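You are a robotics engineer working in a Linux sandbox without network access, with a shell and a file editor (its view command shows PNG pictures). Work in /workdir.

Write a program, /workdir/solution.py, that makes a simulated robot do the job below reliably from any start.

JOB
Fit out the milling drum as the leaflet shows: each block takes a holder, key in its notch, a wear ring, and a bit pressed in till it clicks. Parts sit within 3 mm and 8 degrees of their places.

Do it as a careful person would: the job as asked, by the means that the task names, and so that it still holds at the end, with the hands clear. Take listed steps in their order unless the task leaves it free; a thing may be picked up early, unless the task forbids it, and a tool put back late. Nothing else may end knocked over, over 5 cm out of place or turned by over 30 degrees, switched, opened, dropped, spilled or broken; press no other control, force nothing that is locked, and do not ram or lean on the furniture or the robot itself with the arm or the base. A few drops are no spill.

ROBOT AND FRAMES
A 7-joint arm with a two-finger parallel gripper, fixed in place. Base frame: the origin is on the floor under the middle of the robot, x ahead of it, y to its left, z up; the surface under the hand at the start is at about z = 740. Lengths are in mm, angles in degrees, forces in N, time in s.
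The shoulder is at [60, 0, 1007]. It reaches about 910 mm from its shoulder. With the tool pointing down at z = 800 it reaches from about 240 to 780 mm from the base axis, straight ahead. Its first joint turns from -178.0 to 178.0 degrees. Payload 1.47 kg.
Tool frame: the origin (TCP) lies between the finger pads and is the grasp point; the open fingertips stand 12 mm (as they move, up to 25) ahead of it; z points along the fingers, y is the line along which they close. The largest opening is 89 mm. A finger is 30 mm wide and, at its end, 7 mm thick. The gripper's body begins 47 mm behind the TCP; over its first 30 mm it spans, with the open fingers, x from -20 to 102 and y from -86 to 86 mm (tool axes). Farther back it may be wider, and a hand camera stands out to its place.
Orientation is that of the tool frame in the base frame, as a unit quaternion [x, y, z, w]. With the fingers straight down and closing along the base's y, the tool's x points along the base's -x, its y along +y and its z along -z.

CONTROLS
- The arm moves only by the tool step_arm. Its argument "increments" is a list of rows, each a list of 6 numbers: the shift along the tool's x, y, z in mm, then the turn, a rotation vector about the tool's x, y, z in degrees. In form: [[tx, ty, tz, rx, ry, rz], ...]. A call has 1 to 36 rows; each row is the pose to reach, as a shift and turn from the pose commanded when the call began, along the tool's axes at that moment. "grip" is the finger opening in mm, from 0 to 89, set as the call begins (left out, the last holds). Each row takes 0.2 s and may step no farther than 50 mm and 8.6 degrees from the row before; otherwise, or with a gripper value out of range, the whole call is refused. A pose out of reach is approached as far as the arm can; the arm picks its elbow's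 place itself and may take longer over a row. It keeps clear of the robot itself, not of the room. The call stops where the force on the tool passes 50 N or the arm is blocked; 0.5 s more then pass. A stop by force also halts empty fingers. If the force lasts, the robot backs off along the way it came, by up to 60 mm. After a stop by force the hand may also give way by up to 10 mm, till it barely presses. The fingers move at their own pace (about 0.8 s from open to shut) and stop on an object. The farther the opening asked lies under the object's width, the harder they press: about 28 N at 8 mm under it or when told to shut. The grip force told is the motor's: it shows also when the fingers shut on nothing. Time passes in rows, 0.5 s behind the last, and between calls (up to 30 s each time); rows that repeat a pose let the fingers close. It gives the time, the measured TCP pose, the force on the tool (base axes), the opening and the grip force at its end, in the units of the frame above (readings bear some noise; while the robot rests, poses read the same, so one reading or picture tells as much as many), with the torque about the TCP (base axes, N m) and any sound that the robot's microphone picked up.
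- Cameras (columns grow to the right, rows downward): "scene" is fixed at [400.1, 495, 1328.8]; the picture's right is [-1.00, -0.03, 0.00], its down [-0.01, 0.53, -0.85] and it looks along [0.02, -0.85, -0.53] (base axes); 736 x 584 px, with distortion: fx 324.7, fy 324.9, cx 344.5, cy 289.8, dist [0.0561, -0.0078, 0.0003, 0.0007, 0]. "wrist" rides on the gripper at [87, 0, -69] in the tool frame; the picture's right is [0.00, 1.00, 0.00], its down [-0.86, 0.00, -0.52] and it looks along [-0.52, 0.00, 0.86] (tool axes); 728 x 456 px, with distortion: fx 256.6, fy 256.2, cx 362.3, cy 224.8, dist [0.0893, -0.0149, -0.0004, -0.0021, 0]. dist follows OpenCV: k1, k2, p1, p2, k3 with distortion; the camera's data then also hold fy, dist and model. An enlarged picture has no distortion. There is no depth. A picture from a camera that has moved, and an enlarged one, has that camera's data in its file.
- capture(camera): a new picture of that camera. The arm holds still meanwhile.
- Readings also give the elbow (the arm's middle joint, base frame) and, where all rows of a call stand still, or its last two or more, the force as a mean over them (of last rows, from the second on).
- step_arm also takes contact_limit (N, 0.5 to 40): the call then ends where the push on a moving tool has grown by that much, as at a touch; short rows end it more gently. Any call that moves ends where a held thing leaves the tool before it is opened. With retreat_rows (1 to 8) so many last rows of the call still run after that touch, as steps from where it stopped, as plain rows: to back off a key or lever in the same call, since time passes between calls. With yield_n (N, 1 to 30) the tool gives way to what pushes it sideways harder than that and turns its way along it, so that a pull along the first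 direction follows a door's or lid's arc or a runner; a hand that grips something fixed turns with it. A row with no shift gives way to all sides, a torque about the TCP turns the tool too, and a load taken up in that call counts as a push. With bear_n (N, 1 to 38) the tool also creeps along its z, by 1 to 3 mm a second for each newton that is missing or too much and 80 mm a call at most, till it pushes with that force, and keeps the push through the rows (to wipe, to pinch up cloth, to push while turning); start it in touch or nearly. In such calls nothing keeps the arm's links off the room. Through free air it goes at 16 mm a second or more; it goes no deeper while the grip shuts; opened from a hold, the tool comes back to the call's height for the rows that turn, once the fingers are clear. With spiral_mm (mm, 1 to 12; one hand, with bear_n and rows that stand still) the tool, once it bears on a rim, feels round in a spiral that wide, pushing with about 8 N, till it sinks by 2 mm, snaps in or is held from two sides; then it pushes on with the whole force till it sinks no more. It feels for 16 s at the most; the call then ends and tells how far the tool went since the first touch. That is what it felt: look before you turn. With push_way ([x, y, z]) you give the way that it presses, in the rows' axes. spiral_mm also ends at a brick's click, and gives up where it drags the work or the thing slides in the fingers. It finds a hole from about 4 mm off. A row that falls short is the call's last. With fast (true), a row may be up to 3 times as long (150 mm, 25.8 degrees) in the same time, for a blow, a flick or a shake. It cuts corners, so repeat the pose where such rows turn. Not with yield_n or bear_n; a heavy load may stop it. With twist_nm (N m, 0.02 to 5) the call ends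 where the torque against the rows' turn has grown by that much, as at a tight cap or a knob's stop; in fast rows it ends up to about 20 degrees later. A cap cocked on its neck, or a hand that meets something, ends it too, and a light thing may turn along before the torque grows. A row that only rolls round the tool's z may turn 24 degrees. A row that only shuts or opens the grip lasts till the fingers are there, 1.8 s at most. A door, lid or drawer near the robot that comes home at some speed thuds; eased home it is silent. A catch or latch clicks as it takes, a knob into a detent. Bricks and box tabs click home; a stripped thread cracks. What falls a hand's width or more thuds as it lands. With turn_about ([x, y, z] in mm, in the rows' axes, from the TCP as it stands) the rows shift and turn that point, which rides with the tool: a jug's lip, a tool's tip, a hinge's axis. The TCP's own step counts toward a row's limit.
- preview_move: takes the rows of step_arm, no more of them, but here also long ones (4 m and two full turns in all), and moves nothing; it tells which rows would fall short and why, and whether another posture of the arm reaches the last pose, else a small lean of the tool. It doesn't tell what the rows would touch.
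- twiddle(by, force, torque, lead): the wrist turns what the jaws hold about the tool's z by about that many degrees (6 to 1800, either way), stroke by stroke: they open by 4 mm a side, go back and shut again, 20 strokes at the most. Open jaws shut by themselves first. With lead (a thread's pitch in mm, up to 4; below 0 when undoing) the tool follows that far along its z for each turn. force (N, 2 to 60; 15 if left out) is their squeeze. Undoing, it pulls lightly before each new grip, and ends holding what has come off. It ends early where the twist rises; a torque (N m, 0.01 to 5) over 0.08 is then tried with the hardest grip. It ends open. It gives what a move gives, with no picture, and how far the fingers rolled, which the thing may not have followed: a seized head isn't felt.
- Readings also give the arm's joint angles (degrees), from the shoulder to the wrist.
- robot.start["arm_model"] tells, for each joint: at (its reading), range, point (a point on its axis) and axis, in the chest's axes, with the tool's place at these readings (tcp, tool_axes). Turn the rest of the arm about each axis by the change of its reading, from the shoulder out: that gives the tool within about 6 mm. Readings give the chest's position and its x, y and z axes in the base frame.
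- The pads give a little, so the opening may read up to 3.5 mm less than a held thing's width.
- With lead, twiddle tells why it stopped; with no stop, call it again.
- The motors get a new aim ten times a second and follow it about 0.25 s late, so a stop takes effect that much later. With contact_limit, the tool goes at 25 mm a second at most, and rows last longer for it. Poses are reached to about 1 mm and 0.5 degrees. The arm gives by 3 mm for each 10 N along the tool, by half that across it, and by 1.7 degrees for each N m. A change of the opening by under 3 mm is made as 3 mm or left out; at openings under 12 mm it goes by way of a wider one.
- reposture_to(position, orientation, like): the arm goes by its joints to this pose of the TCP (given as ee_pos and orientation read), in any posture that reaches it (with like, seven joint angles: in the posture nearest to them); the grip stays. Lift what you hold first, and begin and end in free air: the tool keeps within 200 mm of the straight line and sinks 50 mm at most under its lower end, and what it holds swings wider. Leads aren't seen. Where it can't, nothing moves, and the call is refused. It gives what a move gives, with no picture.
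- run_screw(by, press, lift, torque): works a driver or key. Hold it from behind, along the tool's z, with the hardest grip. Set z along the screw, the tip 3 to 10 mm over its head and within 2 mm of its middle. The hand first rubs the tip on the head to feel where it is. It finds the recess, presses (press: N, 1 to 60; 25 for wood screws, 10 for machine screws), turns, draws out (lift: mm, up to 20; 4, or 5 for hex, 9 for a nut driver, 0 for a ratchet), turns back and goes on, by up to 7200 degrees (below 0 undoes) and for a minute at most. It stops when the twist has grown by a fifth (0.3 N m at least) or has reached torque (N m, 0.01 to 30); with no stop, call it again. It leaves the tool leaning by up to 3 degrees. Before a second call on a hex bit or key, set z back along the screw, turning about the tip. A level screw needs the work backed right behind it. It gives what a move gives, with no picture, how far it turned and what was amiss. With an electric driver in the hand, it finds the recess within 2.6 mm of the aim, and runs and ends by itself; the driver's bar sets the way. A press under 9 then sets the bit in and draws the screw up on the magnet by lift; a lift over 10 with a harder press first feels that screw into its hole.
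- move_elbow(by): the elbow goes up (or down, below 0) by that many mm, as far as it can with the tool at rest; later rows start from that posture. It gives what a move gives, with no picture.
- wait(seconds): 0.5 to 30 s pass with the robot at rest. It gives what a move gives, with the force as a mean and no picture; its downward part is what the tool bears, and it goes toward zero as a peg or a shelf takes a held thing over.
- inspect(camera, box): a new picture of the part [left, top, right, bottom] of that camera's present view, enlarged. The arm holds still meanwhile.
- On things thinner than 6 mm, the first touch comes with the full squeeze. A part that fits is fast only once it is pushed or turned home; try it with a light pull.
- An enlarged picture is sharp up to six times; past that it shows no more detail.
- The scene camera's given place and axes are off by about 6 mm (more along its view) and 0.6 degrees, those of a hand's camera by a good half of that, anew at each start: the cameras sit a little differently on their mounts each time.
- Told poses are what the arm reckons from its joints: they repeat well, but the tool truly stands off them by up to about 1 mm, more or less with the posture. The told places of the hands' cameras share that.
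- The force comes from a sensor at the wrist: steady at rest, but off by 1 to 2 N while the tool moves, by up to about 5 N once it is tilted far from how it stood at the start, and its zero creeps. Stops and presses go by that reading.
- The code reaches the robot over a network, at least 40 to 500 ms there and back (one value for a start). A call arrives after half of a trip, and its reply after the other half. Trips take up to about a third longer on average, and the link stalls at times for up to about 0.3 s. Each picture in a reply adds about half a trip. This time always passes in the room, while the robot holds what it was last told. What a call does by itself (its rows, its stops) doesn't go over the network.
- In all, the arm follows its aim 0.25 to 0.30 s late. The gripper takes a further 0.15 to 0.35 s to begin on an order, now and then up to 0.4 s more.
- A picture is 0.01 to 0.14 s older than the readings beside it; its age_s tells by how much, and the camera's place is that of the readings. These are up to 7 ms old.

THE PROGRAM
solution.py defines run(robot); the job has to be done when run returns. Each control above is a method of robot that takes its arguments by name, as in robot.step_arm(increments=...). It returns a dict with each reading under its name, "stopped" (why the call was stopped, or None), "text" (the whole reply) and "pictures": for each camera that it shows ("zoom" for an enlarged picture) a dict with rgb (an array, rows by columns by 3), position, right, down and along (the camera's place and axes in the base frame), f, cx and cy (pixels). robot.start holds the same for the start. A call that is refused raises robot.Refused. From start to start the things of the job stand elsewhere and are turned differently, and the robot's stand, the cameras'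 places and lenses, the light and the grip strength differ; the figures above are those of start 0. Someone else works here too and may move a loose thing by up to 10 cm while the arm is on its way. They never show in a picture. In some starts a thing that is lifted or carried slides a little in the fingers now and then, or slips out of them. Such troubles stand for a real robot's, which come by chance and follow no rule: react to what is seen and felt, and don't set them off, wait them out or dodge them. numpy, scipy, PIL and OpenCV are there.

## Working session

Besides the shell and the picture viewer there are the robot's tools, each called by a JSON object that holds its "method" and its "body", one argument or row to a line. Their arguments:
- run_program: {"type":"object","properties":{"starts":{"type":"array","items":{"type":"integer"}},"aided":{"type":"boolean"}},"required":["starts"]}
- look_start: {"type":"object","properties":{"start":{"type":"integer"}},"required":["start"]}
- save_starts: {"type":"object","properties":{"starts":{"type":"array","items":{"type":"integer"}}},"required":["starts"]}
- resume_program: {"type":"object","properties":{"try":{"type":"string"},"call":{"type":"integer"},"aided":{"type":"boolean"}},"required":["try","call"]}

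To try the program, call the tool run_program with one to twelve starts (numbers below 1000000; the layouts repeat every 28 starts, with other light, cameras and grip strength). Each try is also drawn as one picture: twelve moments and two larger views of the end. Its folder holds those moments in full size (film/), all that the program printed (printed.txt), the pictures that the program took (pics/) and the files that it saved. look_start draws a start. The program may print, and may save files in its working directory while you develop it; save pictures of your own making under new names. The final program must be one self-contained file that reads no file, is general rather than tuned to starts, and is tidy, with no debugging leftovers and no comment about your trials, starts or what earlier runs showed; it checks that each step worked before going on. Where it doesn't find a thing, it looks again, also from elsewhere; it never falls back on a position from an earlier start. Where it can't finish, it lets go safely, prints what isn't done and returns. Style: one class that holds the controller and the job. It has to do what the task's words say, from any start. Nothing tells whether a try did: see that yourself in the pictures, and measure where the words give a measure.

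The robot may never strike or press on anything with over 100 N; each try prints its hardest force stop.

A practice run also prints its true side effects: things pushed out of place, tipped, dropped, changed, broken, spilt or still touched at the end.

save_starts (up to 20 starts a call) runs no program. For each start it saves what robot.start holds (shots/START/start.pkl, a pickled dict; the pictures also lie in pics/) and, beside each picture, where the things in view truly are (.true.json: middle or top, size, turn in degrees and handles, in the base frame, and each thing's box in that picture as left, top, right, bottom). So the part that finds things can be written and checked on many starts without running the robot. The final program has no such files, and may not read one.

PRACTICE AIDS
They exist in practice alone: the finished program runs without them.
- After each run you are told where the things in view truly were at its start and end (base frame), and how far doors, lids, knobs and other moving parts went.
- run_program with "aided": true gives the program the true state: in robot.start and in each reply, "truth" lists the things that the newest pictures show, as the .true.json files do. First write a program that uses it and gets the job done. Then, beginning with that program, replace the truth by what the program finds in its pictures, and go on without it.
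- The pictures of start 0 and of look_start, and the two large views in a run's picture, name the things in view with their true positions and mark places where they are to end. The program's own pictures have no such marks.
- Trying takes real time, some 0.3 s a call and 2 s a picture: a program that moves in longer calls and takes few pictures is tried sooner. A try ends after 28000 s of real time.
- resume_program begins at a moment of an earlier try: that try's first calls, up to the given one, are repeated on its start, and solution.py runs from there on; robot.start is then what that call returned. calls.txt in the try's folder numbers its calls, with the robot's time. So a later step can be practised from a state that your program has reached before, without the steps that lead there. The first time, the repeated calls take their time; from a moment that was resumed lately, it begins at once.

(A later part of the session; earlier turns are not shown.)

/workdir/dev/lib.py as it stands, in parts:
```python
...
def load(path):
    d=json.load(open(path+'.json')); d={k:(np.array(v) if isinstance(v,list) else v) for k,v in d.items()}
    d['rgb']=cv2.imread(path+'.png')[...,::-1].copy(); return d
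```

```bash
cd /workdir; sed -n 1122,1165p solution.py; cp solution.py dev/final_b.py
```

```text
            at = self.pixels(view.camera, view.lens, spot[None])[0]
            outside = (at < 10).any() or (at > np.array(view.rgb.shape[1::-1]) - 10).any()
            hidden = not self.in_sight(view, spot[None] + 8 * Z, view.hand + drum)
            return norm(view.camera[:3, 3] - spot) + 1e4 * (outside or hidden)
        return [view for view in sorted(views, key=cost)[:count] if cost(view) < 1e4]

    def find_leaflet(self, views):
        """Finds the leaflet by its white lower edge, on the bench behind the drum's middle."""
        plane = self.grid(5, [2])[0]
        layers = []
        for view in views:
            bright, blue = self.tones(view)
            layers.append(self.sample(view, soft(bright, 0.05, 0.1) * soft(blue, 0.3, 0.1), plane))
        white = mean_of_seen(layers)
        local = np.stack([*np.mgrid[-260:261:5, -260:261:5], np.zeros((105, 105))], -1)
        best = 0.15, None
        for yaw in range(-40, 41, 2):
            x, y, _ = np.moveaxis(apply(spin(Z, -yaw), local), -1, 0)
            band = (np.abs(x) < 25) & (np.abs(y) < 250)
            template = band * np.where((x > 0) & (np.abs(y) < 210), 1, -1) / (band.sum() * 0.42)
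            match = cv2.filter2D(white, -1, np.float32(template), borderType=cv2.BORDER_CONSTANT)
            match[self.inland(plane) < -BENCH_FRONT] = 0
            at = np.unravel_index(match.argmax(), match.shape)
            if match[at] > best[0]:
                best = match[at], frame(plane[at] - 2 * Z, Z, self.drum[:3, :3] @ level(yaw))
        if best[1] is not None:
            self.add('leaflet', self.fit(best[1], self.model('leaflet', best[1][:3, 3]), views,
                                         (10, 7, 4, 3), [0, 0, 1e3, 1e5, 1e5, 0]))

    def find_stand(self, kind, views):
        """Finds a wooden stand by the outline and the holes of its top."""
        height = STANDS[kind][1]
        plane = self.grid(2, [height])[0]
        layer = self.edge_layer(views, plane)
        matches = np.array([self.match_edges(layer, moved(spin(Z, yaw), EDGES[kind]))
                            for yaw in range(0, 90, 2)])
        turn, *at = np.unravel_index(matches.argmax(), matches.shape)
        T = frame(plane[tuple(at)] - Z * height, Z, self.drum[:3, :3] @ level(2 * turn))
        model, views = self.model(kind, T[:3, 3]), self.nearest_views(views, plane[tuple(at)])
        T = self.fit(T, model, views, (4, 3, 2), [0, 0, 1, 1e4, 1e4, 0])
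        if self.agreement(T, model, views) > 0.4:
            self.add(kind, T)

    def find_rings(self, views):
```

{"method": "run_program", "body": {
  "starts": [157,158,159,160,161,162,163,164,165,166,167,184]
}}

```text
start 157: the program ran to its end; ended at 858 s after 545 calls; force stops 0; side effects: none; picture: runs/046_start157/film.png
truly, at the start (base frame, mm): bit holder middle [385.0, 231.0, 781.0], turned 109.0 degrees; wear ring middle [273.0, 42.0, 745.0], turned 77.0 degrees; bit holder middle [287.0, 273.0, 781.0], turned 105.0 degrees; wear ring middle [460.0, -254.0, 745.0], turned 163.0 degrees; bit holder middle [534.0, 399.0, 781.0], turned -47.0 degrees; wear ring middle [316.0, -202.0, 745.0], turned 125.0 degrees; bit holder middle [248.0, 115.0, 781.0], turned 152.0 degrees; wear ring middle [423.0, -380.0, 745.0], turned 140.0 degrees; cutter bit middle [479.0, -249.0, 769.0], turned -122.0 degrees; cutter bit middle [559.0, -208.0, 759.0], turned -51.0 degrees; cutter bit middle [447.0, -318.0, 759.0], turned -162.0 degrees; cutter bit middle [266.0, -319.0, 759.0], turned -113.0 degrees; bit block middle [567.0, -326.0, 760.0], turned -107.0 degrees
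truly, at the end (base frame, mm): bit holder middle [500.0, -120.0, 852.0], turned -91.0 degrees; wear ring middle [412.0, 40.0, 911.0], turned -87.0 degrees; bit holder middle [429.0, 40.0, 874.0], turned -90.0 degrees; wear ring middle [371.0, 120.0, 914.0], turned -40.0 degrees; bit holder middle [466.0, -40.0, 865.0], turned -90.0 degrees; wear ring middle [491.0, -120.0, 892.0], turned -69.0 degrees; bit holder middle [393.0, 120.0, 879.0], turned -89.0 degrees; wear ring middle [452.0, -40.0, 903.0], turned 83.0 degrees; cutter bit middle [408.0, 40.0, 919.0], turned 11.0 degrees; cutter bit middle [365.0, 120.0, 923.0], turned 25.0 degrees; cutter bit middle [489.0, -120.0, 902.0], turned -95.0 degrees; cutter bit middle [449.0, -40.0, 913.0], turned 35.0 degrees; leaflet middle [751.0, 6.0, 873.0], turned -94.0 degrees; bit block middle [567.0, -326.0, 760.0], turned -107.0 degrees
Setback: the holder slipped out of the fingers.
The drum is fitted out.

start 158: the program ran to its end; ended at 1119 s after 553 calls; force stops 0; side effects: none; picture: runs/046_start158/film.png
truly, at the start (base frame, mm): bit holder middle [394.0, 348.0, 791.0], turned -42.0 degrees; wear ring middle [340.0, -146.0, 745.0], turned -127.0 degrees; bit holder middle [539.0, 373.0, 783.0], turned -121.0 degrees; wear ring middle [354.0, -287.0, 745.0], turned -148.0 degrees; bit holder middle [279.0, 534.0, 781.0], turned -86.0 degrees; wear ring middle [333.0, 61.0, 745.0], turned 108.0 degrees; bit holder middle [592.0, 417.0, 781.0], turned -177.0 degrees; wear ring middle [482.0, -147.0, 745.0], turned 62.0 degrees; cutter bit middle [335.0, -146.0, 763.0], turned 102.0 degrees; cutter bit middle [456.0, -175.0, 759.0], turned 44.0 degrees; cutter bit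 middle [293.0, -83.0, 759.0], turned -176.0 degrees; cutter bit middle [539.0, -106.0, 759.0], turned 67.0 degrees; holder block middle [389.0, 507.0, 758.0], turned -74.0 degrees
truly, at the end (base frame, mm): bit holder middle [551.0, 30.0, 853.0], turned -90.0 degrees; wear ring middle [462.0, 190.0, 911.0], turned -96.0 degrees; bit holder middle [443.0, 270.0, 879.0], turned -90.0 degrees; wear ring middle [542.0, 29.0, 892.0], turned -117.0 degrees; bit holder middle [480.0, 190.0, 874.0], turned -90.0 degrees; wear ring middle [502.0, 110.0, 903.0], turned 94.0 degrees; bit holder middle [516.0, 110.0, 865.0], turned -90.0 degrees; wear ring middle [422.0, 270.0, 914.0], turned -177.0 degrees; cutter bit middle [499.0, 110.0, 913.0], turned -52.0 degrees; cutter bit middle [458.0, 190.0, 920.0], turned -23.0 degrees; cutter bit middle [417.0, 270.0, 922.0], turned -38.0 degrees; cutter bit middle [540.0, 30.0, 902.0], turned -93.0 degrees; leaflet middle [802.0, 155.0, 873.0], turned -109.0 degrees
Setback: the bit isn't where it was.
The drum is fitted out.

start 159: the program ran to its end; ended at 1371 s after 746 calls; force stops 0; side effects: none; picture: runs/046_start159/film.png
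truly, at the start (base frame, mm): bit holder middle [241.0, 658.0, 781.0], turned -120.0 degrees; wear ring middle [389.0, 132.0, 745.0], turned 74.0 degrees; bit holder middle [360.0, 582.0, 781.0], turned -172.0 degrees; wear ring middle [855.0, 177.0, 745.0], turned -121.0 degrees; bit holder middle [180.0, 379.0, 781.0], turned -42.0 degrees; wear ring middle [815.0, 352.0, 745.0], turned 172.0 degrees; bit holder middle [95.0, 401.0, 760.0], turned -32.0 degrees; wear ring middle [580.0, 76.0, 745.0], turned 140.0 degrees; cutter bit middle [494.0, 98.0, 759.0], turned 32.0 degrees; cutter bit middle [627.0, -27.0, 759.0], turned -36.0 degrees; cutter bit middle [424.0, 102.0, 759.0], turned 8.0 degrees; cutter bit middle [816.0, 360.0, 768.0], turned -20.0 degrees; bit block middle [654.0, 180.0, 760.0], turned -45.0 degrees
truly, at the end (base frame, mm): bit holder middle [428.0, 372.0, 865.0], turned -45.0 degrees; wear ring middle [503.0, 333.0, 892.0], turned 176.0 degrees; bit holder middle [509.0, 340.0, 852.0], turned -44.0 degrees; wear ring middle [334.0, 391.0, 911.0], turned 10.0 degrees; bit holder middle [263.0, 433.0, 879.0], turned -44.0 degrees; wear ring middle [249.0, 418.0, 914.0], turned -74.0 degrees; bit holder middle [346.0, 403.0, 874.0], turned -46.0 degrees; wear ring middle [419.0, 362.0, 903.0], turned -160.0 degrees; cutter bit middle [416.0, 360.0, 912.0], turned 32.0 degrees; cutter bit middle [501.0, 332.0, 902.0], turned -42.0 degrees; cutter bit middle [331.0, 388.0, 920.0], turned -12.0 degrees; cutter bit middle [245.0, 415.0, 922.0], turned 32.0 degrees; leaflet middle [568.0, 689.0, 873.0], turned -36.0 degrees; bit block middle [654.0, 180.0, 760.0], turned -45.0 degrees
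Setback: the holder isn't where it was.
Setback: the ring slipped out of the fingers.
Setback: the ring slipped out of the fingers.
Setback: the bit slipped out of the fingers.
Setback: the fingers didn't get a true hold of the ring.
Setback: the fingers didn't get a true hold of the ring.
Setback: the fingers didn't get a true hold of the ring.
Setback: the fingers didn't get a true hold of the ring.
Setback: the bit isn't where it was.
Setback: the bit isn't where it was.
The drum is fitted out.

start 160: the program ran to its end; ended at 901 s after 520 calls; force stops 0; side effects: none; picture: runs/046_start160/film.png
truly, at the start (base frame, mm): bit holder middle [349.0, 164.0, 781.0], turned -23.0 degrees; wear ring middle [323.0, -53.0, 745.0], turned -33.0 degrees; bit holder middle [475.0, 245.0, 791.0], turned 60.0 degrees; wear ring middle [490.0, -453.0, 745.0], turned 109.0 degrees; bit holder middle [628.0, 207.0, 781.0], turned -99.0 degrees; wear ring middle [381.0, -261.0, 745.0], turned -169.0 degrees; bit holder middle [622.0, 286.0, 781.0], turned 131.0 degrees; wear ring middle [395.0, -180.0, 745.0], turned 114.0 degrees; cutter bit middle [596.0, -315.0, 788.0], turned -164.0 degrees; cutter bit middle [437.0, -354.0, 759.0], turned -95.0 degrees; cutter bit middle [435.0, -172.0, 760.0], turned -88.0 degrees; cutter bit middle [703.0, -231.0, 789.0], turned 65.0 degrees; bit block middle [614.0, -227.0, 760.0], turned -71.0 degrees
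truly, at the end (base frame, mm): bit holder middle [479.0, 90.0, 874.0], turned -90.0 degrees; wear ring middle [462.0, 90.0, 911.0], turned -9.0 degrees; bit holder middle [442.0, 170.0, 879.0], turned -90.0 degrees; wear ring middle [502.0, 10.0, 903.0], turned 54.0 degrees; bit holder middle [551.0, -70.0, 853.0], turned -90.0 degrees; wear ring middle [541.0, -70.0, 892.0], turned 129.0 degrees; bit holder middle [516.0, 10.0, 865.0], turned -90.0 degrees; wear ring middle [421.0, 170.0, 914.0], turned -136.0 degrees; cutter bit middle [499.0, 10.0, 913.0], turned -96.0 degrees; cutter bit middle [416.0, 170.0, 922.0], turned 15.0 degrees; cutter bit middle [458.0, 90.0, 919.0], turned -19.0 degrees; cutter bit middle [540.0, -70.0, 902.0], turned -174.0 degrees; bit block middle [614.0, -227.0, 760.0], turned -71.0 degrees; leaflet middle [855.0, 68.0, 873.0], turned -102.0 degrees
Setback: the ring isn't where it was.
The drum is fitted out.

start 161: the program ran to its end; ended at 1229 s after 787 calls; force stops 0; side effects: none; picture: runs/046_start161/film.png
truly, at the start (base frame, mm): bit holder middle [597.0, 425.0, 781.0], turned 14.0 degrees; wear ring middle [330.0, -275.0, 745.0], turned 66.0 degrees; bit holder middle [628.0, 261.0, 781.0], turned -153.0 degrees; wear ring middle [374.0, -178.0, 745.0], turned 93.0 degrees; bit holder middle [283.0, 224.0, 781.0], turned -170.0 degrees; wear ring middle [412.0, -366.0, 745.0], turned 47.0 degrees; bit holder middle [494.0, 559.0, 781.0], turned -96.0 degrees; wear ring middle [332.0, -73.0, 745.0], turned -159.0 degrees; cutter bit middle [359.0, 22.0, 759.0], turned 83.0 degrees; cutter bit middle [643.0, -239.0, 759.0], turned 15.0 degrees; cutter bit middle [310.0, -166.0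, 759.0], turned -79.0 degrees; cutter bit middle [298.0, -114.0, 759.0], turned 102.0 degrees; holder block middle [460.0, 435.0, 758.0], turned -90.0 degrees
truly, at the end (base frame, mm): bit holder middle [443.0, 220.0, 879.0], turned -90.0 degrees; wear ring middle [502.0, 60.0, 903.0], turned 140.0 degrees; bit holder middle [551.0, -20.0, 853.0], turned -90.0 degrees; wear ring middle [541.0, -20.0, 892.0], turned -11.0 degrees; bit holder middle [480.0, 140.0, 874.0], turned -91.0 degrees; wear ring middle [462.0, 140.0, 911.0], turned 179.0 degrees; bit holder middle [516.0, 60.0, 865.0], turned -90.0 degrees; wear ring middle [422.0, 220.0, 914.0], turned -71.0 degrees; cutter bit middle [417.0, 220.0, 922.0], turned -143.0 degrees; cutter bit middle [539.0, -20.0, 902.0], turned -57.0 degrees; cutter bit middle [499.0, 60.0, 912.0], turned 140.0 degrees; cutter bit middle [458.0, 140.0, 919.0], turned 104.0 degrees; bit block middle [541.0, -196.0, 760.0], turned -112.0 degrees; leaflet middle [851.0, 148.0, 873.0], turned -86.0 degrees
Setback: the holder isn't where it was.
Setback: the holder slipped out of the fingers.
Setback: the holder isn't where it was.
Setback: the holder slipped to the fingertips.
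Setback: the holder isn't where it was.
Setback: the ring slipped out of the fingers.
Setback: the bit slipped out of the fingers.
Setback: the bit slipped out of the fingers.
Setback: the bit slipped out of the fingers.
The drum is fitted out.

start 162: the program ran to its end; ended at 1044 s after 614 calls; force stops 0; side effects: none; picture: runs/046_start162/film.png
truly, at the start (base frame, mm): bit holder middle [124.0, 496.0, 781.0], turned 123.0 degrees; wear ring middle [519.0, 20.0, 745.0], turned -157.0 degrees; bit holder middle [228.0, 483.0, 781.0], turned 172.0 degrees; wear ring middle [629.0, 378.0, 745.0], turned 142.0 degrees; bit holder middle [227.0, 279.0, 781.0], turned 89.0 degrees; wear ring middle [350.0, 184.0, 745.0], turned -168.0 degrees; bit holder middle [209.0, 685.0, 781.0], turned 23.0 degrees; wear ring middle [778.0, -24.0, 745.0], turned 132.0 degrees; cutter bit middle [490.0, -8.0, 759.0], turned -172.0 degrees; cutter bit middle [611.0, -85.0, 759.0], turned 136.0 degrees; cutter bit middle [533.0, 144.0, 759.0], turned -77.0 degrees; cutter bit middle [784.0, 211.0, 759.0], turned -49.0 degrees; holder block middle [145.0, 617.0, 758.0], turned -46.0 degrees
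truly, at the end (base frame, mm): bit holder middle [463.0, 336.0, 865.0], turned -45.0 degrees; wear ring middle [369.0, 355.0, 911.0], turned -126.0 degrees; bit holder middle [299.0, 398.0, 879.0], turned -45.0 degrees; wear ring middle [538.0, 298.0, 892.0], turned 84.0 degrees; bit holder middle [545.0, 304.0, 852.0], turned -44.0 degrees; wear ring middle [454.0, 327.0, 903.0], turned 157.0 degrees; bit holder middle [381.0, 367.0, 874.0], turned -46.0 degrees; wear ring middle [284.0, 383.0, 914.0], turned -36.0 degrees; cutter bit middle [537.0, 297.0, 902.0], turned 5.0 degrees; cutter bit middle [452.0, 325.0, 913.0], turned 86.0 degrees; cutter bit middle [280.0, 379.0, 922.0], turned 67.0 degrees; cutter bit middle [367.0, 352.0, 920.0], turned 78.0 degrees; leaflet middle [692.0, 562.0, 873.0], turned -43.0 degrees; bit block middle [665.0, 132.0, 760.0], turned -36.0 degrees
Setback: the holder isn't where it was.
Setback: the holder's key doesn't show.
Setback: the holder isn't where it was.
Setback: the holder slipped out of the fingers.
Setback: the ring slipped out of the fingers.
The drum is fitted out.

start 163: the program ran to its end; ended at 1044 s after 522 calls; force stops 0; side effects: none; picture: runs/046_start163/film.png
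truly, at the start (base frame, mm): bit holder middle [474.0, 317.0, 781.0], turned -81.0 degrees; wear ring middle [486.0, -345.0, 745.0], turned -145.0 degrees; bit holder middle [409.0, 237.0, 781.0], turned 142.0 degrees; wear ring middle [432.0, 8.0, 745.0], turned 162.0 degrees; bit holder middle [422.0, 118.0, 781.0], turned -167.0 degrees; wear ring middle [428.0, -87.0, 745.0], turned 155.0 degrees; bit holder middle [431.0, 508.0, 781.0], turned -79.0 degrees; wear ring middle [771.0, -279.0, 745.0], turned 57.0 degrees; cutter bit middle [546.0, -149.0, 759.0], turned -172.0 degrees; cutter bit middle [644.0, -293.0, 759.0], turned -51.0 degrees; cutter bit middle [576.0, -276.0, 759.0], turned -56.0 degrees; cutter bit middle [419.0, -230.0, 759.0], turned 140.0 degrees; bit block middle [634.0, -180.0, 760.0], turned -92.0 degrees
truly, at the end (base frame, mm): bit holder middle [580.0, 140.0, 874.0], turned -90.0 degrees; wear ring middle [522.0, 220.0, 914.0], turned 121.0 degrees; bit holder middle [616.0, 60.0, 865.0], turned -90.0 degrees; wear ring middle [641.0, -20.0, 892.0], turned -124.0 degrees; bit holder middle [651.0, -20.0, 853.0], turned -90.0 degrees; wear ring middle [602.0, 60.0, 903.0], turned -99.0 degrees; bit holder middle [543.0, 220.0, 879.0], turned -89.0 degrees; wear ring middle [562.0, 140.0, 911.0], turned -166.0 degrees; cutter bit middle [517.0, 220.0, 923.0], turned 20.0 degrees; cutter bit middle [558.0, 140.0, 920.0], turned 20.0 degrees; cutter bit middle [599.0, 60.0, 913.0], turned -83.0 degrees; cutter bit middle [639.0, -20.0, 901.0], turned -96.0 degrees; leaflet middle [855.0, 54.0, 873.0], turned -97.0 degrees; bit block middle [634.0, -180.0, 760.0], turned -92.0 degrees
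The drum is fitted out.

start 164: the program ran to its end; ended at 1321 s after 713 calls; force stops 0; side effects: wj holder3 on the floor; picture: runs/046_start164/film.png
truly, at the start (base frame, mm): bit holder middle [71.0, 429.0, 781.0], turned 167.0 degrees; wear ring middle [290.0, 237.0, 745.0], turned 11.0 degrees; bit holder middle [168.0, 629.0, 781.0], turned 139.0 degrees; wear ring middle [634.0, 178.0, 745.0], turned -120.0 degrees; bit holder middle [194.0, 340.0, 781.0], turned -152.0 degrees; wear ring middle [510.0, 12.0, 745.0], turned -176.0 degrees; bit holder middle [158.0, 753.0, 781.0], turned 114.0 degrees; wear ring middle [470.0, 162.0, 745.0], turned -150.0 degrees; cutter bit middle [697.0, 206.0, 759.0], turned -113.0 degrees; cutter bit middle [467.0, 163.0, 764.0], turned -107.0 degrees; cutter bit middle [572.0, 152.0, 759.0], turned -86.0 degrees; cutter bit middle [626.0, 373.0, 759.0], turned -26.0 degrees; bit block middle [559.0, 260.0, 760.0], turned -59.0 degrees
truly, at the end (base frame, mm): bit holder middle [357.0, 442.0, 865.0], turned -44.0 degrees; wear ring middle [432.0, 404.0, 892.0], turned 67.0 degrees; bit holder middle [439.0, 411.0, 853.0], turned -45.0 degrees; wear ring middle [348.0, 433.0, 903.0], turned -171.0 degrees; bit holder middle [-278.0, 463.0, 20.0], turned -99.0 degrees; wear ring middle [263.0, 461.0, 911.0], turned -79.0 degrees; bit holder middle [275.0, 473.0, 874.0], turned -45.0 degrees; wear ring middle [470.0, 162.0, 745.0], turned -150.0 degrees; cutter bit middle [431.0, 403.0, 902.0], turned -16.0 degrees; cutter bit middle [345.0, 431.0, 913.0], turned 12.0 degrees; cutter bit middle [572.0, 152.0, 759.0], turned -86.0 degrees; cutter bit middle [261.0, 458.0, 920.0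], turned 116.0 degrees; bit block middle [559.0, 260.0, 760.0], turned -59.0 degrees; leaflet middle [487.0, 658.0, 873.0], turned -59.0 degrees
Setback: the holder isn't where it was.
Setback: had to look for a holder.
Setback: had to look for a holder.
Setback: the holder isn't where it was.
Setback: had to look for a holder.
Setback: had to look for a holder.
Setback: had to look for a holder.
Setback: had to look for a holder.
Setback: had to look for a holder.
Setback: had to look for a holder.
Setback: the ring slipped out of the fingers.
Not done: the holder of block 4, the ring of block 4, the bit of block 4.

start 165: the program ran to its end; ended at 852 s after 509 calls; force stops 0; side effects: none; picture: runs/046_start165/film.png
truly, at the start (base frame, mm): bit holder middle [393.0, 208.0, 781.0], turned 27.0 degrees; wear ring middle [359.0, -375.0, 745.0], turned -72.0 degrees; bit holder middle [534.0, 321.0, 781.0], turned 139.0 degrees; wear ring middle [476.0, -234.0, 745.0], turned 115.0 degrees; bit holder middle [617.0, 485.0, 781.0], turned 58.0 degrees; wear ring middle [523.0, -403.0, 745.0], turned -55.0 degrees; bit holder middle [373.0, 464.0, 781.0], turned -32.0 degrees; wear ring middle [385.0, -245.0, 745.0], turned -149.0 degrees; cutter bit middle [344.0, -99.0, 759.0], turned 44.0 degrees; cutter bit middle [725.0, -312.0, 759.0], turned -164.0 degrees; cutter bit middle [645.0, -190.0, 759.0], turned 17.0 degrees; cutter bit middle [463.0, -295.0, 759.0], turned -74.0 degrees; holder block middle [433.0, 351.0, 758.0], turned -98.0 degrees
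truly, at the end (base frame, mm): bit holder middle [600.0, -70.0, 852.0], turned -90.0 degrees; wear ring middle [512.0, 90.0, 911.0], turned 54.0 degrees; bit holder middle [566.0, 10.0, 865.0], turned -90.0 degrees; wear ring middle [591.0, -70.0, 892.0], turned -171.0 degrees; bit holder middle [529.0, 90.0, 874.0], turned -90.0 degrees; wear ring middle [472.0, 170.0, 914.0], turned 82.0 degrees; bit holder middle [493.0, 170.0, 879.0], turned -90.0 degrees; wear ring middle [552.0, 10.0, 903.0], turned -178.0 degrees; cutter bit middle [508.0, 90.0, 920.0], turned 28.0 degrees; cutter bit middle [589.0, -70.0, 903.0], turned -95.0 degrees; cutter bit middle [467.0, 170.0, 922.0], turned 33.0 degrees; cutter bit middle [549.0, 10.0, 913.0], turned 37.0 degrees; leaflet middle [870.0, 151.0, 873.0], turned -88.0 degrees; bit block middle [590.0, -285.0, 760.0], turned -90.0 degrees
Setback: the bit isn't where it was.
The drum is fitted out.

start 166: the program ran to its end; ended at 931 s after 513 calls; force stops 0; side effects: none; picture: runs/046_start166/film.png
truly, at the start (base frame, mm): bit holder middle [145.0, 638.0, 781.0], turned -109.0 degrees; wear ring middle [663.0, 54.0, 745.0], turned -36.0 degrees; bit holder middle [257.0, 425.0, 781.0], turned 149.0 degrees; wear ring middle [492.0, 163.0, 745.0], turned 8.0 degrees; bit holder middle [136.0, 476.0, 781.0], turned 118.0 degrees; wear ring middle [836.0, 20.0, 745.0], turned 75.0 degrees; bit holder middle [81.0, 554.0, 781.0], turned -123.0 degrees; wear ring middle [636.0, 174.0, 745.0], turned -7.0 degrees; cutter bit middle [738.0, -10.0, 759.0], turned 100.0 degrees; cutter bit middle [684.0, 190.0, 759.0], turned -44.0 degrees; cutter bit middle [572.0, -18.0, 759.0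], turned 168.0 degrees; cutter bit middle [654.0, 414.0, 759.0], turned -78.0 degrees; holder block middle [230.0, 562.0, 758.0], turned -45.0 degrees
truly, at the end (base frame, mm): bit holder middle [452.0, 367.0, 874.0], turned -45.0 degrees; wear ring middle [525.0, 327.0, 903.0], turned 53.0 degrees; bit holder middle [616.0, 304.0, 852.0], turned -44.0 degrees; wear ring middle [609.0, 298.0, 892.0], turned 38.0 degrees; bit holder middle [534.0, 336.0, 865.0], turned -45.0 degrees; wear ring middle [440.0, 355.0, 911.0], turned 29.0 degrees; bit holder middle [370.0, 398.0, 879.0], turned -45.0 degrees; wear ring middle [355.0, 383.0, 914.0], turned 104.0 degrees; cutter bit middle [523.0, 325.0, 913.0], turned -76.0 degrees; cutter bit middle [608.0, 297.0, 902.0], turned -33.0 degrees; cutter bit middle [437.0, 352.0, 920.0], turned 80.0 degrees; cutter bit middle [351.0, 379.0, 922.0], turned 116.0 degrees; bit block middle [760.0, 145.0, 760.0], turned -45.0 degrees; leaflet middle [711.0, 611.0, 873.0], turned -52.0 degrees
The drum is fitted out.

start 167: the program ran to its end; ended at 1196 s after 730 calls; force stops 0; side effects: none; picture: runs/046_start167/film.png
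truly, at the start (base frame, mm): bit holder middle [411.0, 372.0, 766.0], turned 46.0 degrees; wear ring middle [366.0, -101.0, 745.0], turned -12.0 degrees; bit holder middle [294.0, 347.0, 781.0], turned -59.0 degrees; wear ring middle [614.0, -17.0, 745.0], turned 117.0 degrees; bit holder middle [276.0, 486.0, 781.0], turned -86.0 degrees; wear ring middle [315.0, 26.0, 745.0], turned -148.0 degrees; bit holder middle [300.0, 165.0, 781.0], turned -126.0 degrees; wear ring middle [636.0, -152.0, 745.0], turned 86.0 degrees; cutter bit middle [258.0, -127.0, 759.0], turned -70.0 degrees; cutter bit middle [310.0, 73.0, 759.0], turned 93.0 degrees; cutter bit middle [238.0, -296.0, 759.0], turned -139.0 degrees; cutter bit middle [372.0, -313.0, 759.0], turned -135.0 degrees; holder block middle [419.0, 486.0, 758.0], turned -92.0 degrees
truly, at the end (base frame, mm): bit holder middle [393.0, 270.0, 879.0], turned -89.0 degrees; wear ring middle [452.0, 110.0, 903.0], turned 52.0 degrees; bit holder middle [430.0, 190.0, 874.0], turned -90.0 degrees; wear ring middle [491.0, 30.0, 892.0], turned -154.0 degrees; bit holder middle [501.0, 30.0, 853.0], turned -89.0 degrees; wear ring middle [372.0, 270.0, 914.0], turned 46.0 degrees; bit holder middle [466.0, 110.0, 865.0], turned -90.0 degrees; wear ring middle [412.0, 190.0, 911.0], turned 142.0 degrees; cutter bit middle [367.0, 270.0, 922.0], turned -21.0 degrees; cutter bit middle [489.0, 30.0, 902.0], turned -102.0 degrees; cutter bit middle [408.0, 190.0, 919.0], turned 21.0 degrees; cutter bit middle [449.0, 110.0, 913.0], turned 5.0 degrees; leaflet middle [747.0, 267.0, 873.0], turned -103.0 degrees; bit block middle [490.0, -185.0, 760.0], turned -90.0 degrees
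Setback: the holder slipped out of the fingers.
Setback: the holder slipped out of the fingers.
Setback: the arm didn't get where it was sent (out of reach).
Setback: the holder slipped out of the fingers.
Setback: the holder slipped out of the fingers.
Setback: the ring slipped out of the fingers.
The drum is fitted out.

start 184: the program ran to its end; ended at 919 s after 575 calls; force stops 0; side effects: none; picture: runs/046_start184/film.png
truly, at the start (base frame, mm): bit holder middle [210.0, 544.0, 781.0], turned -135.0 degrees; wear ring middle [557.0, 139.0, 745.0], turned -123.0 degrees; bit holder middle [70.0, 732.0, 781.0], turned -179.0 degrees; wear ring middle [600.0, -17.0, 745.0], turned 110.0 degrees; bit holder middle [275.0, 628.0, 781.0], turned -11.0 degrees; wear ring middle [428.0, 191.0, 745.0], turned -144.0 degrees; bit holder middle [155.0, 395.0, 781.0], turned 128.0 degrees; wear ring middle [781.0, 68.0, 745.0], turned -5.0 degrees; cutter bit middle [342.0, 282.0, 759.0], turned -77.0 degrees; cutter bit middle [770.0, 346.0, 759.0], turned -52.0 degrees; cutter bit middle [637.0, 149.0, 759.0], turned -95.0 degrees; cutter bit middle [590.0, 20.0, 759.0], turned 103.0 degrees; holder block middle [139.0, 628.0, 758.0], turned -48.0 degrees; leaflet middle [573.0, 650.0, 873.0], turned -39.0 degrees
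truly, at the end (base frame, mm): bit holder middle [545.0, 375.0, 853.0], turned -45.0 degrees; wear ring middle [454.0, 398.0, 903.0], turned -51.0 degrees; bit holder middle [381.0, 438.0, 874.0], turned -46.0 degrees; wear ring middle [369.0, 426.0, 911.0], turned -38.0 degrees; bit holder middle [299.0, 468.0, 879.0], turned -44.0 degrees; wear ring middle [538.0, 369.0, 892.0], turned 7.0 degrees; bit holder middle [464.0, 407.0, 865.0], turned -43.0 degrees; wear ring middle [284.0, 454.0, 914.0], turned 156.0 degrees; cutter bit middle [452.0, 396.0, 913.0], turned 33.0 degrees; cutter bit middle [280.0, 450.0, 923.0], turned 34.0 degrees; cutter bit middle [537.0, 367.0, 901.0], turned -45.0 degrees; cutter bit middle [366.0, 423.0, 920.0], turned 142.0 degrees; leaflet middle [577.0, 650.0, 873.0], turned -39.0 degrees; bit block middle [771.0, 245.0, 760.0], turned -27.0 degrees
Setback: the holder isn't where it was.
The drum is fitted out.
```

```bash
cd /workdir; ls runs/046_start164 runs/046_start164/film; ls runs/046_start164/pics | wc -l; sed -n 1,140p runs/046_start164/calls.txt | cut -c1-150; cat dev/t81.py
```

```text
runs/046_start164:
calls.txt
film
film.png
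pics
printed.txt
solution.py

runs/046_start164/film:
00_0s.png
01_26s.png
02_78s.png
03_138s.png
04_199s.png
05_256s.png
06_320s.png
07_414s.png
08_597s.png
09_876s.png
10_1114s.png
11_1321s.png
462
1 4.7 s reposture_to
2 6.8 s reposture_to
3 8.1 s reposture_to
4 8.1 s inspect
5 12.6 s reposture_to
6 12.6 s inspect
7 15.6 s reposture_to
8 15.6 s inspect
9 17.4 s reposture_to
10 19.1 s reposture_to
11 19.2 s inspect
12 21.1 s reposture_to
13 22.9 s reposture_to
14 22.9 s inspect
15 26.4 s step_arm
16 28.2 s reposture_to
17 30.4 s reposture_to
18 30.4 s inspect
19 32.7 s reposture_to
20 32.7 s inspect
21 34.2 s reposture_to
22 34.3 s inspect
23 35.7 s reposture_to
24 35.8 s inspect
25 37.3 s reposture_to
26 37.3 s inspect
27 39.7 s reposture_to
28 39.7 s inspect
29 41.3 s reposture_to
30 41.4 s inspect
31 42.8 s reposture_to
32 42.9 s inspect
33 44.2 s reposture_to
34 44.3 s inspect
35 45.5 s reposture_to
36 45.6 s inspect
37 77.8 s reposture_to
38 79.2 s reposture_to
39 79.3 s inspect
40 81.7 s reposture_to
41 83.3 s reposture_to
42 83.3 s inspect
43 85.1 s reposture_to
44 85.2 s inspect
45 90.2 s inspect
46 91.8 s step_arm
47 93.2 s reposture_to
48 94.4 s reposture_to
49 95.4 s step_arm
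50 95.5 s inspect
51 96.8 s reposture_to
52 96.9 s inspect
53 99.1 s reposture_to
54 99.2 s inspect
55 101.1 s reposture_to
56 101.1 s inspect
57 130.8 s reposture_to
58 133.2 s reposture_to
59 133.2 s inspect
60 135.5 s reposture_to
61 135.6 s inspect
62 137.9 s reposture_to
63 138.0 s inspect
64 139.6 s reposture_to
65 139.7 s inspect
66 142.0 s reposture_to
67 142.1 s inspect
68 144.2 s reposture_to
69 144.3 s inspect
70 145.7 s reposture_to
71 145.8 s inspect
72 147.4 s reposture_to
73 147.4 s inspect
74 149.6 s reposture_to
75 149.8 s inspect
76 152.0 s reposture_to
77 152.2 s inspect
78 153.6 s reposture_to
79 153.7 s inspect
80 155.1 s reposture_to
81 155.2 s inspect
82 187.4 s reposture_to
83 188.8 s reposture_to
84 188.9 s inspect
85 191.0 s step_arm
86 192.6 s reposture_to
87 194.2 s reposture_to
88 195.2 s step_arm
89 195.4 s inspect
90 197.2 s step_arm
91 199.1 s reposture_to
92 201.0 s reposture_to
93 201.1 s inspect
94 203.1 s reposture_to
95 205.2 s reposture_to
96 206.2 s step_arm
97 206.3 s inspect
98 209.2 s step_arm
99 212.0 s reposture_to
100 213.2 s step_arm
101 213.2 s inspect
102 216.1 s step_arm
103 218.1 s step_arm
104 220.5 s step_arm
105 222.5 s step_arm
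106 225.7 s reposture_to
107 228.0 s reposture_to
108 231.4 s step_arm
109 231.5 s inspect
110 235.0 s reposture_to
111 235.0 s inspect
112 236.2 s step_arm
113 243.0 s step_arm
114 245.0 s step_arm
115 246.8 s step_arm
116 246.9 s inspect
117 251.5 s reposture_to
118 251.6 s inspect
119 254.7 s reposture_to
120 254.8 s inspect
121 256.5 s reposture_to
122 256.6 s inspect
123 256.9 s inspect
124 259.8 s step_arm
125 260.9 s step_arm
126 262.8 s reposture_to
127 264.8 s reposture_to
128 265.8 s step_arm
129 265.9 s inspect
130 268.9 s step_arm
131 270.9 s step_arm
132 273.5 s step_arm
133 275.1 s step_arm
134 277.8 s reposture_to
135 280.4 s reposture_to
136 283.5 s step_arm
137 283.6 s inspect
138 284.9 s reposture_to
139 285.0 s inspect
140 286.2 s step_arm
"""loads views from the pics of a final-file run"""
from off import *
import dbg
def pic(run,k):
    f=f'/workdir/runs/{run}/pics/{k:03d}_zoom'; d=json.load(open(f+'.json')); d['rgb']=cv2.imread(f+'.png')[...,::-1].copy(); return d
def pview(J,run,k,opening=89):
    d=pic(run,k); J.tool=frame(d['position'],d['along'],d['right'])@inverse(WRIST_CAMERA); J.opening=opening; return J.view(d)
def numbers(run): return sorted(int(f.split('/')[-1][:-9]) for f in glob.glob(f'/workdir/runs/{run}/pics/*_zoom.png'))
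def boot(run):
    J=DrumFitter(Fake(int(run.split('start')[1]))); ks=numbers(run); J.note=lambda *a: print('  ',*map(dbg.fmt,a))
    v=pview(J,run,ks[0]); J.overhead=lambda s:v; J.place_drum(None); del J.overhead
    vs=[v]+[pview(J,run,k) for k in ks[1:5]]; J.calibrate(vs); vs=vs[1:]+[pview(J,run,k) for k in ks[5:15]]
    J.adjust(vs,(5,4,3,2,1.5,1,1)); return J,vs,ks
if __name__=='__main__':
    run='044_start146'; J,vs,ks=boot(run); print(J.drum[:3,3],apply(inverse(J.drum),[730,-89,759]))
    J.find_leaflet(vs); [J.find_stand(k,vs) for k in STANDS]
    for b in range(4):
        for kind in PARTS:
            if (kind,b)!=('bit',3): t=J.add(kind,J.seat(kind,b),1.0); t.block=b; t.home=True
    V=[pview(J,run,k) for k in ks if 882<=k<=902][:10]
    J.find_things(V)
    for t in J.loose(*PARTS): print(t.kind,J.middle(t),t.mark)
    cv2.imwrite('/workdir/view/a.png',mosaic(J,V,1.5,0,(480,-300),(900,-900))[...,::-1])
```

View /workdir/runs/046_start164/film.png

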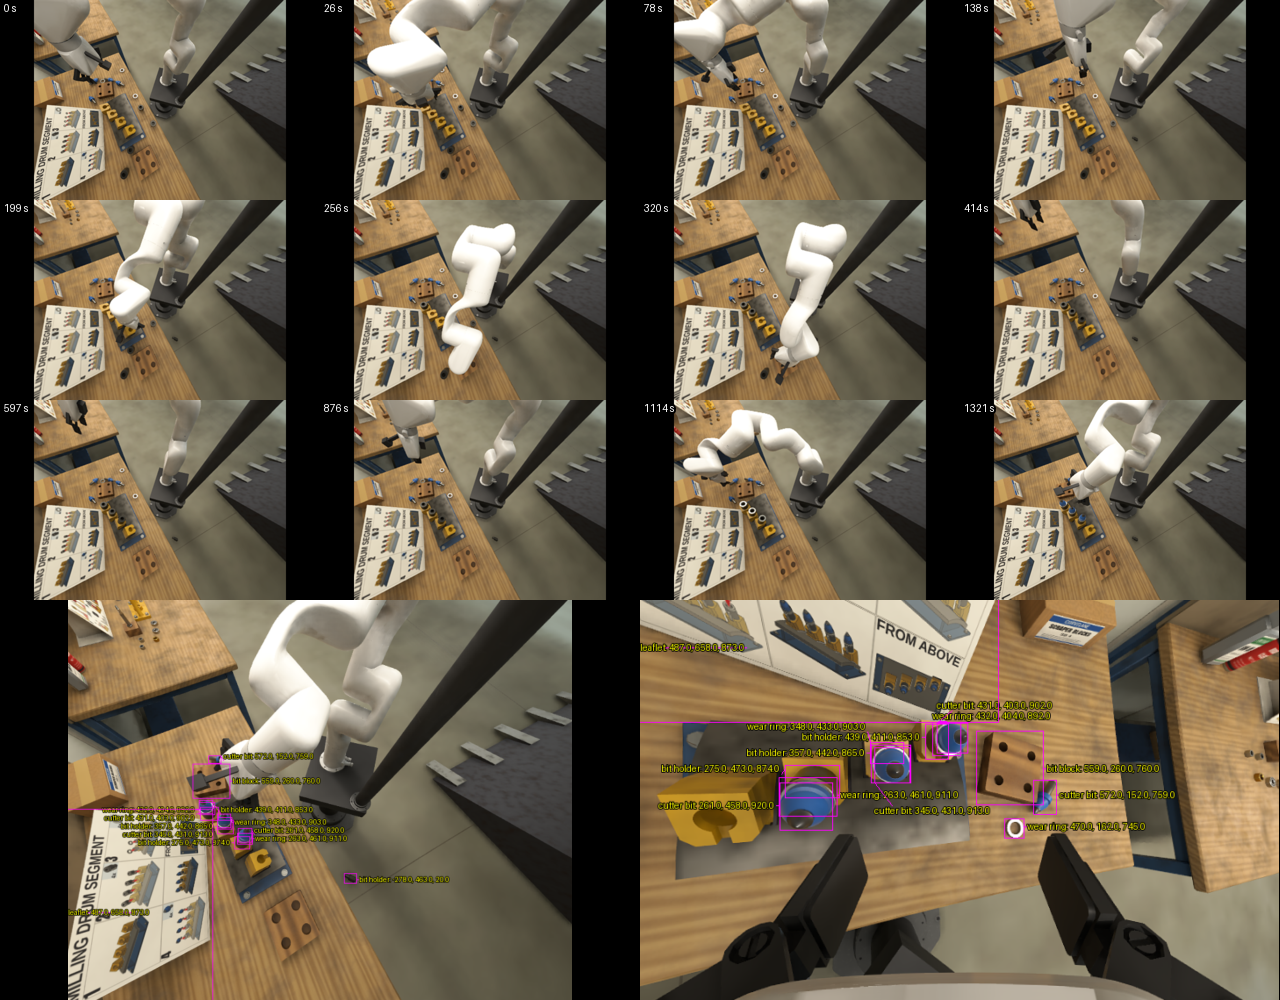

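```bash
cd /workdir; ls runs/046_start164/pics | head -70 | tr '\n' ' '; python3 - <<'E'
import cv2,json,glob,numpy as np
fs=sorted(glob.glob('/workdir/runs/046_start164/pics/*_zoom.png'),key=lambda f:int(f.split('/')[-1].split('_')[0]))[14:23]
ims=[]
for f in fs:
    d=json.load(open(f[:-4]+'.json')); print(f[-13:],np.round(d['position']),np.round(d['along'],2),{k:d[k] for k in d if k in('t','age_s')})
    im=cv2.resize(cv2.imread(f),(520,326)); cv2.putText(im,f[-13:-9],(5,20),0,0.7,(0,255,255),2); ims.append(im)
cv2.imwrite('/workdir/view/a.png',np.vstack([np.hstack(ims[i:i+3]) for i in (0,3,6)]))
E
```

```text
000_scene.json 000_scene.png 000_wrist.json 000_wrist.png 005_zoom.json 005_zoom.png 008_zoom.json 008_zoom.png 010_zoom.json 010_zoom.png 014_zoom.json 014_zoom.png 017_zoom.json 017_zoom.png 022_zoom.json 022_zoom.png 025_zoom.json 025_zoom.png 027_zoom.json 027_zoom.png 029_zoom.json 029_zoom.png 031_zoom.json 031_zoom.png 034_zoom.json 034_zoom.png 036_zoom.json 036_zoom.png 038_zoom.json 038_zoom.png 040_zoom.json 040_zoom.png 043_zoom.json 043_zoom.png 047_zoom.json 047_zoom.png 051_zoom.json 051_zoom.png 053_zoom.json 053_zoom.png 054_zoom.json 054_zoom.png 061_zoom.json 061_zoom.png 063_zoom.json 063_zoom.png 065_zoom.json 065_zoom.png 068_zoom.json 068_zoom.png 072_zoom.json 072_zoom.png 074_zoom.json 074_zoom.png 077_zoom.json 077_zoom.png 079_zoom.json 079_zoom.png 081_zoom.json 081_zoom.png 083_zoom.json 083_zoom.png 086_zoom.json 086_zoom.png 088_zoom.json 088_zoom.png 090_zoom.json 090_zoom.png 092_zoom.json 092_zoom.png /043_zoom.png [ 720.  232. 1230.] [-0.17 -0.06 -0.98] {'age_s': 0.078}
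/047_zoom.png [302. 382. 955.] [-0.62 -0.52 -0.59] {'age_s': 0.103}
/051_zoom.png [ 89. 380. 956.] [ 0.36 -0.54 -0.76] {'age_s': 0.106}
/053_zoom.png [131. 488. 906.] [ 0.32 -0.75 -0.57] {'age_s': 0.087}
/054_zoom.png [131. 488. 907.] [ 0.32 -0.75 -0.57] {'age_s': 0.101}
/061_zoom.png [ 297.  285. 1182.] [-0.17 -0.2  -0.97] {'age_s': 0.079}
/063_zoom.png [ 336.  324. 1181.] [-0.17 -0.2  -0.97] {'age_s': 0.098}
/065_zoom.png [ 181.  478. 1181.] [-0.06 -0.25 -0.97] {'age_s': 0.097}
/068_zoom.png [ 141.  439. 1181.] [-0.05 -0.26 -0.97] {'age_s': 0.088}
```

View /workdir/view/a.png

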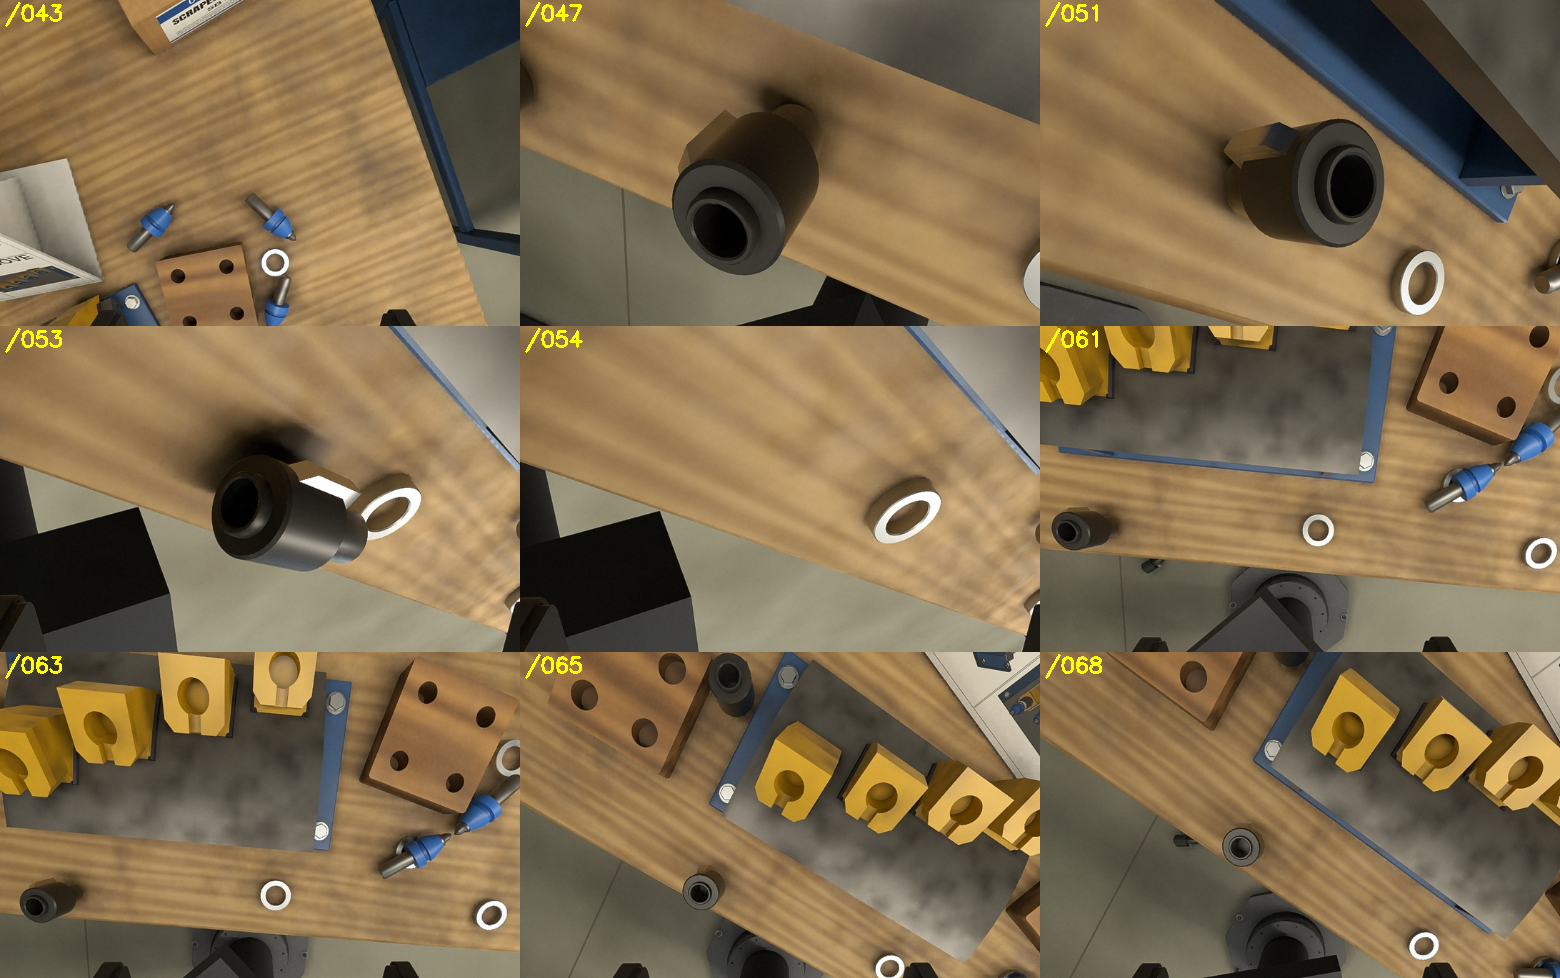

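```bash
cd /workdir; python3 - <<'E'
import cv2,glob,numpy as np
for run in ('046_start184',):
    fs=sorted(glob.glob(f'/workdir/runs/{run}/film/*.png'))
    print(fs[0],cv2.imread(fs[0]).shape)
    ims=[cv2.resize(cv2.imread(f),(400,317)) for f in fs]
    for f,im in zip(fs,ims): cv2.putText(im,f.split('/')[-1],(5,20),0,0.6,(0,255,255),2)
    cv2.imwrite('/workdir/view/a.png',np.vstack([np.hstack(ims[i:i+4]) for i in (0,4,8)]))
E
grep -n "true hold" -B32 -A12 solution.py
```

```text
/workdir/runs/046_start184/film/00_0s.png (400, 640, 3)
1844-                   apply(tool, points)[:, 2].min() - self.bench - 1) > 0:
1845-                return opening
1846-        return width + 8
1847-
1848-    def approach(self, plan, way):
1849-        """Takes the hand to 55 mm short of the plan's grip; returns that grip's present pose."""
1850-        thing = plan.thing
1851-        goal = thing.pose @ plan.grip
1852-        self.travel(pose(55 * way) @ goal, then=goal)
1853-        view = self.photograph(apply(thing.pose, SURFACE[thing.kind] * (1.6, 1.6, 1)))
1854-        in_view = len(self.model(thing.kind, self.middle(thing), thing)(thing.pose, view)) > 25
1855-        if in_view and self.refit(thing, [view], (3, 2, 1.5, 1), np.r_[2, 2, 2, 3, 3, 3]) < FAINT:
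1856-            self.mishaps.append(goal)
1857-            raise Lost(f"the {thing.kind} isn't where it was", thing)
1858-        return thing.pose @ plan.grip
1859-
1860-    def grasp(self, plan):
1861-        """Grips a part where it lies."""
1862-        thing = plan.thing
1863-        goal = thing.pose @ plan.grip
1864-        way = self.way_out(goal, plan.width, self.obstacles(thing))
1865-        opening = self.spare_opening(goal, way, plan.width, self.obstacles(thing))
1866-        self.set_grip(opening)
1867-        goal = self.approach(plan, way)
1868-        self.follow([pose(40 * way) @ goal, goal], 5, contact_limit=4)
1869-        arrived, thing.examined = self.offset(goal) < 2.5, False
1870-        if arrived:
1871-            self.set_grip(0)
1872-        if not arrived or not (-1.6 if thing.keyed else -4) < self.opening - plan.width < 1.5:
1873-            self.mishaps.append(goal)
1874-            self.set_grip(opening)
1875-            self.follow([pose(55 * way) @ goal], 8)
1876:            raise Trouble(f"the fingers didn't get a true hold of the {thing.kind}")
1877-        thing.in_hand = inverse(self.tool) @ thing.pose
1878-        centring = (inverse(plan.grip) - thing.in_hand)[1] @ (0, 0, MIDDLE[thing.kind], 1)
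1879-        thing.in_hand[1, 3] += centring
1880-        thing.width, self.held = self.opening, thing
1881-
1882-    def take(self, plan):
1883-        """Grips a part and lifts it a little."""
1884-        self.grasp(plan)
1885-        lift = self.lift()
1886-        self.follow([pose(lift) @ self.tool], norm(lift) / 5.5)
1887-
1888-    def lift(self):
```

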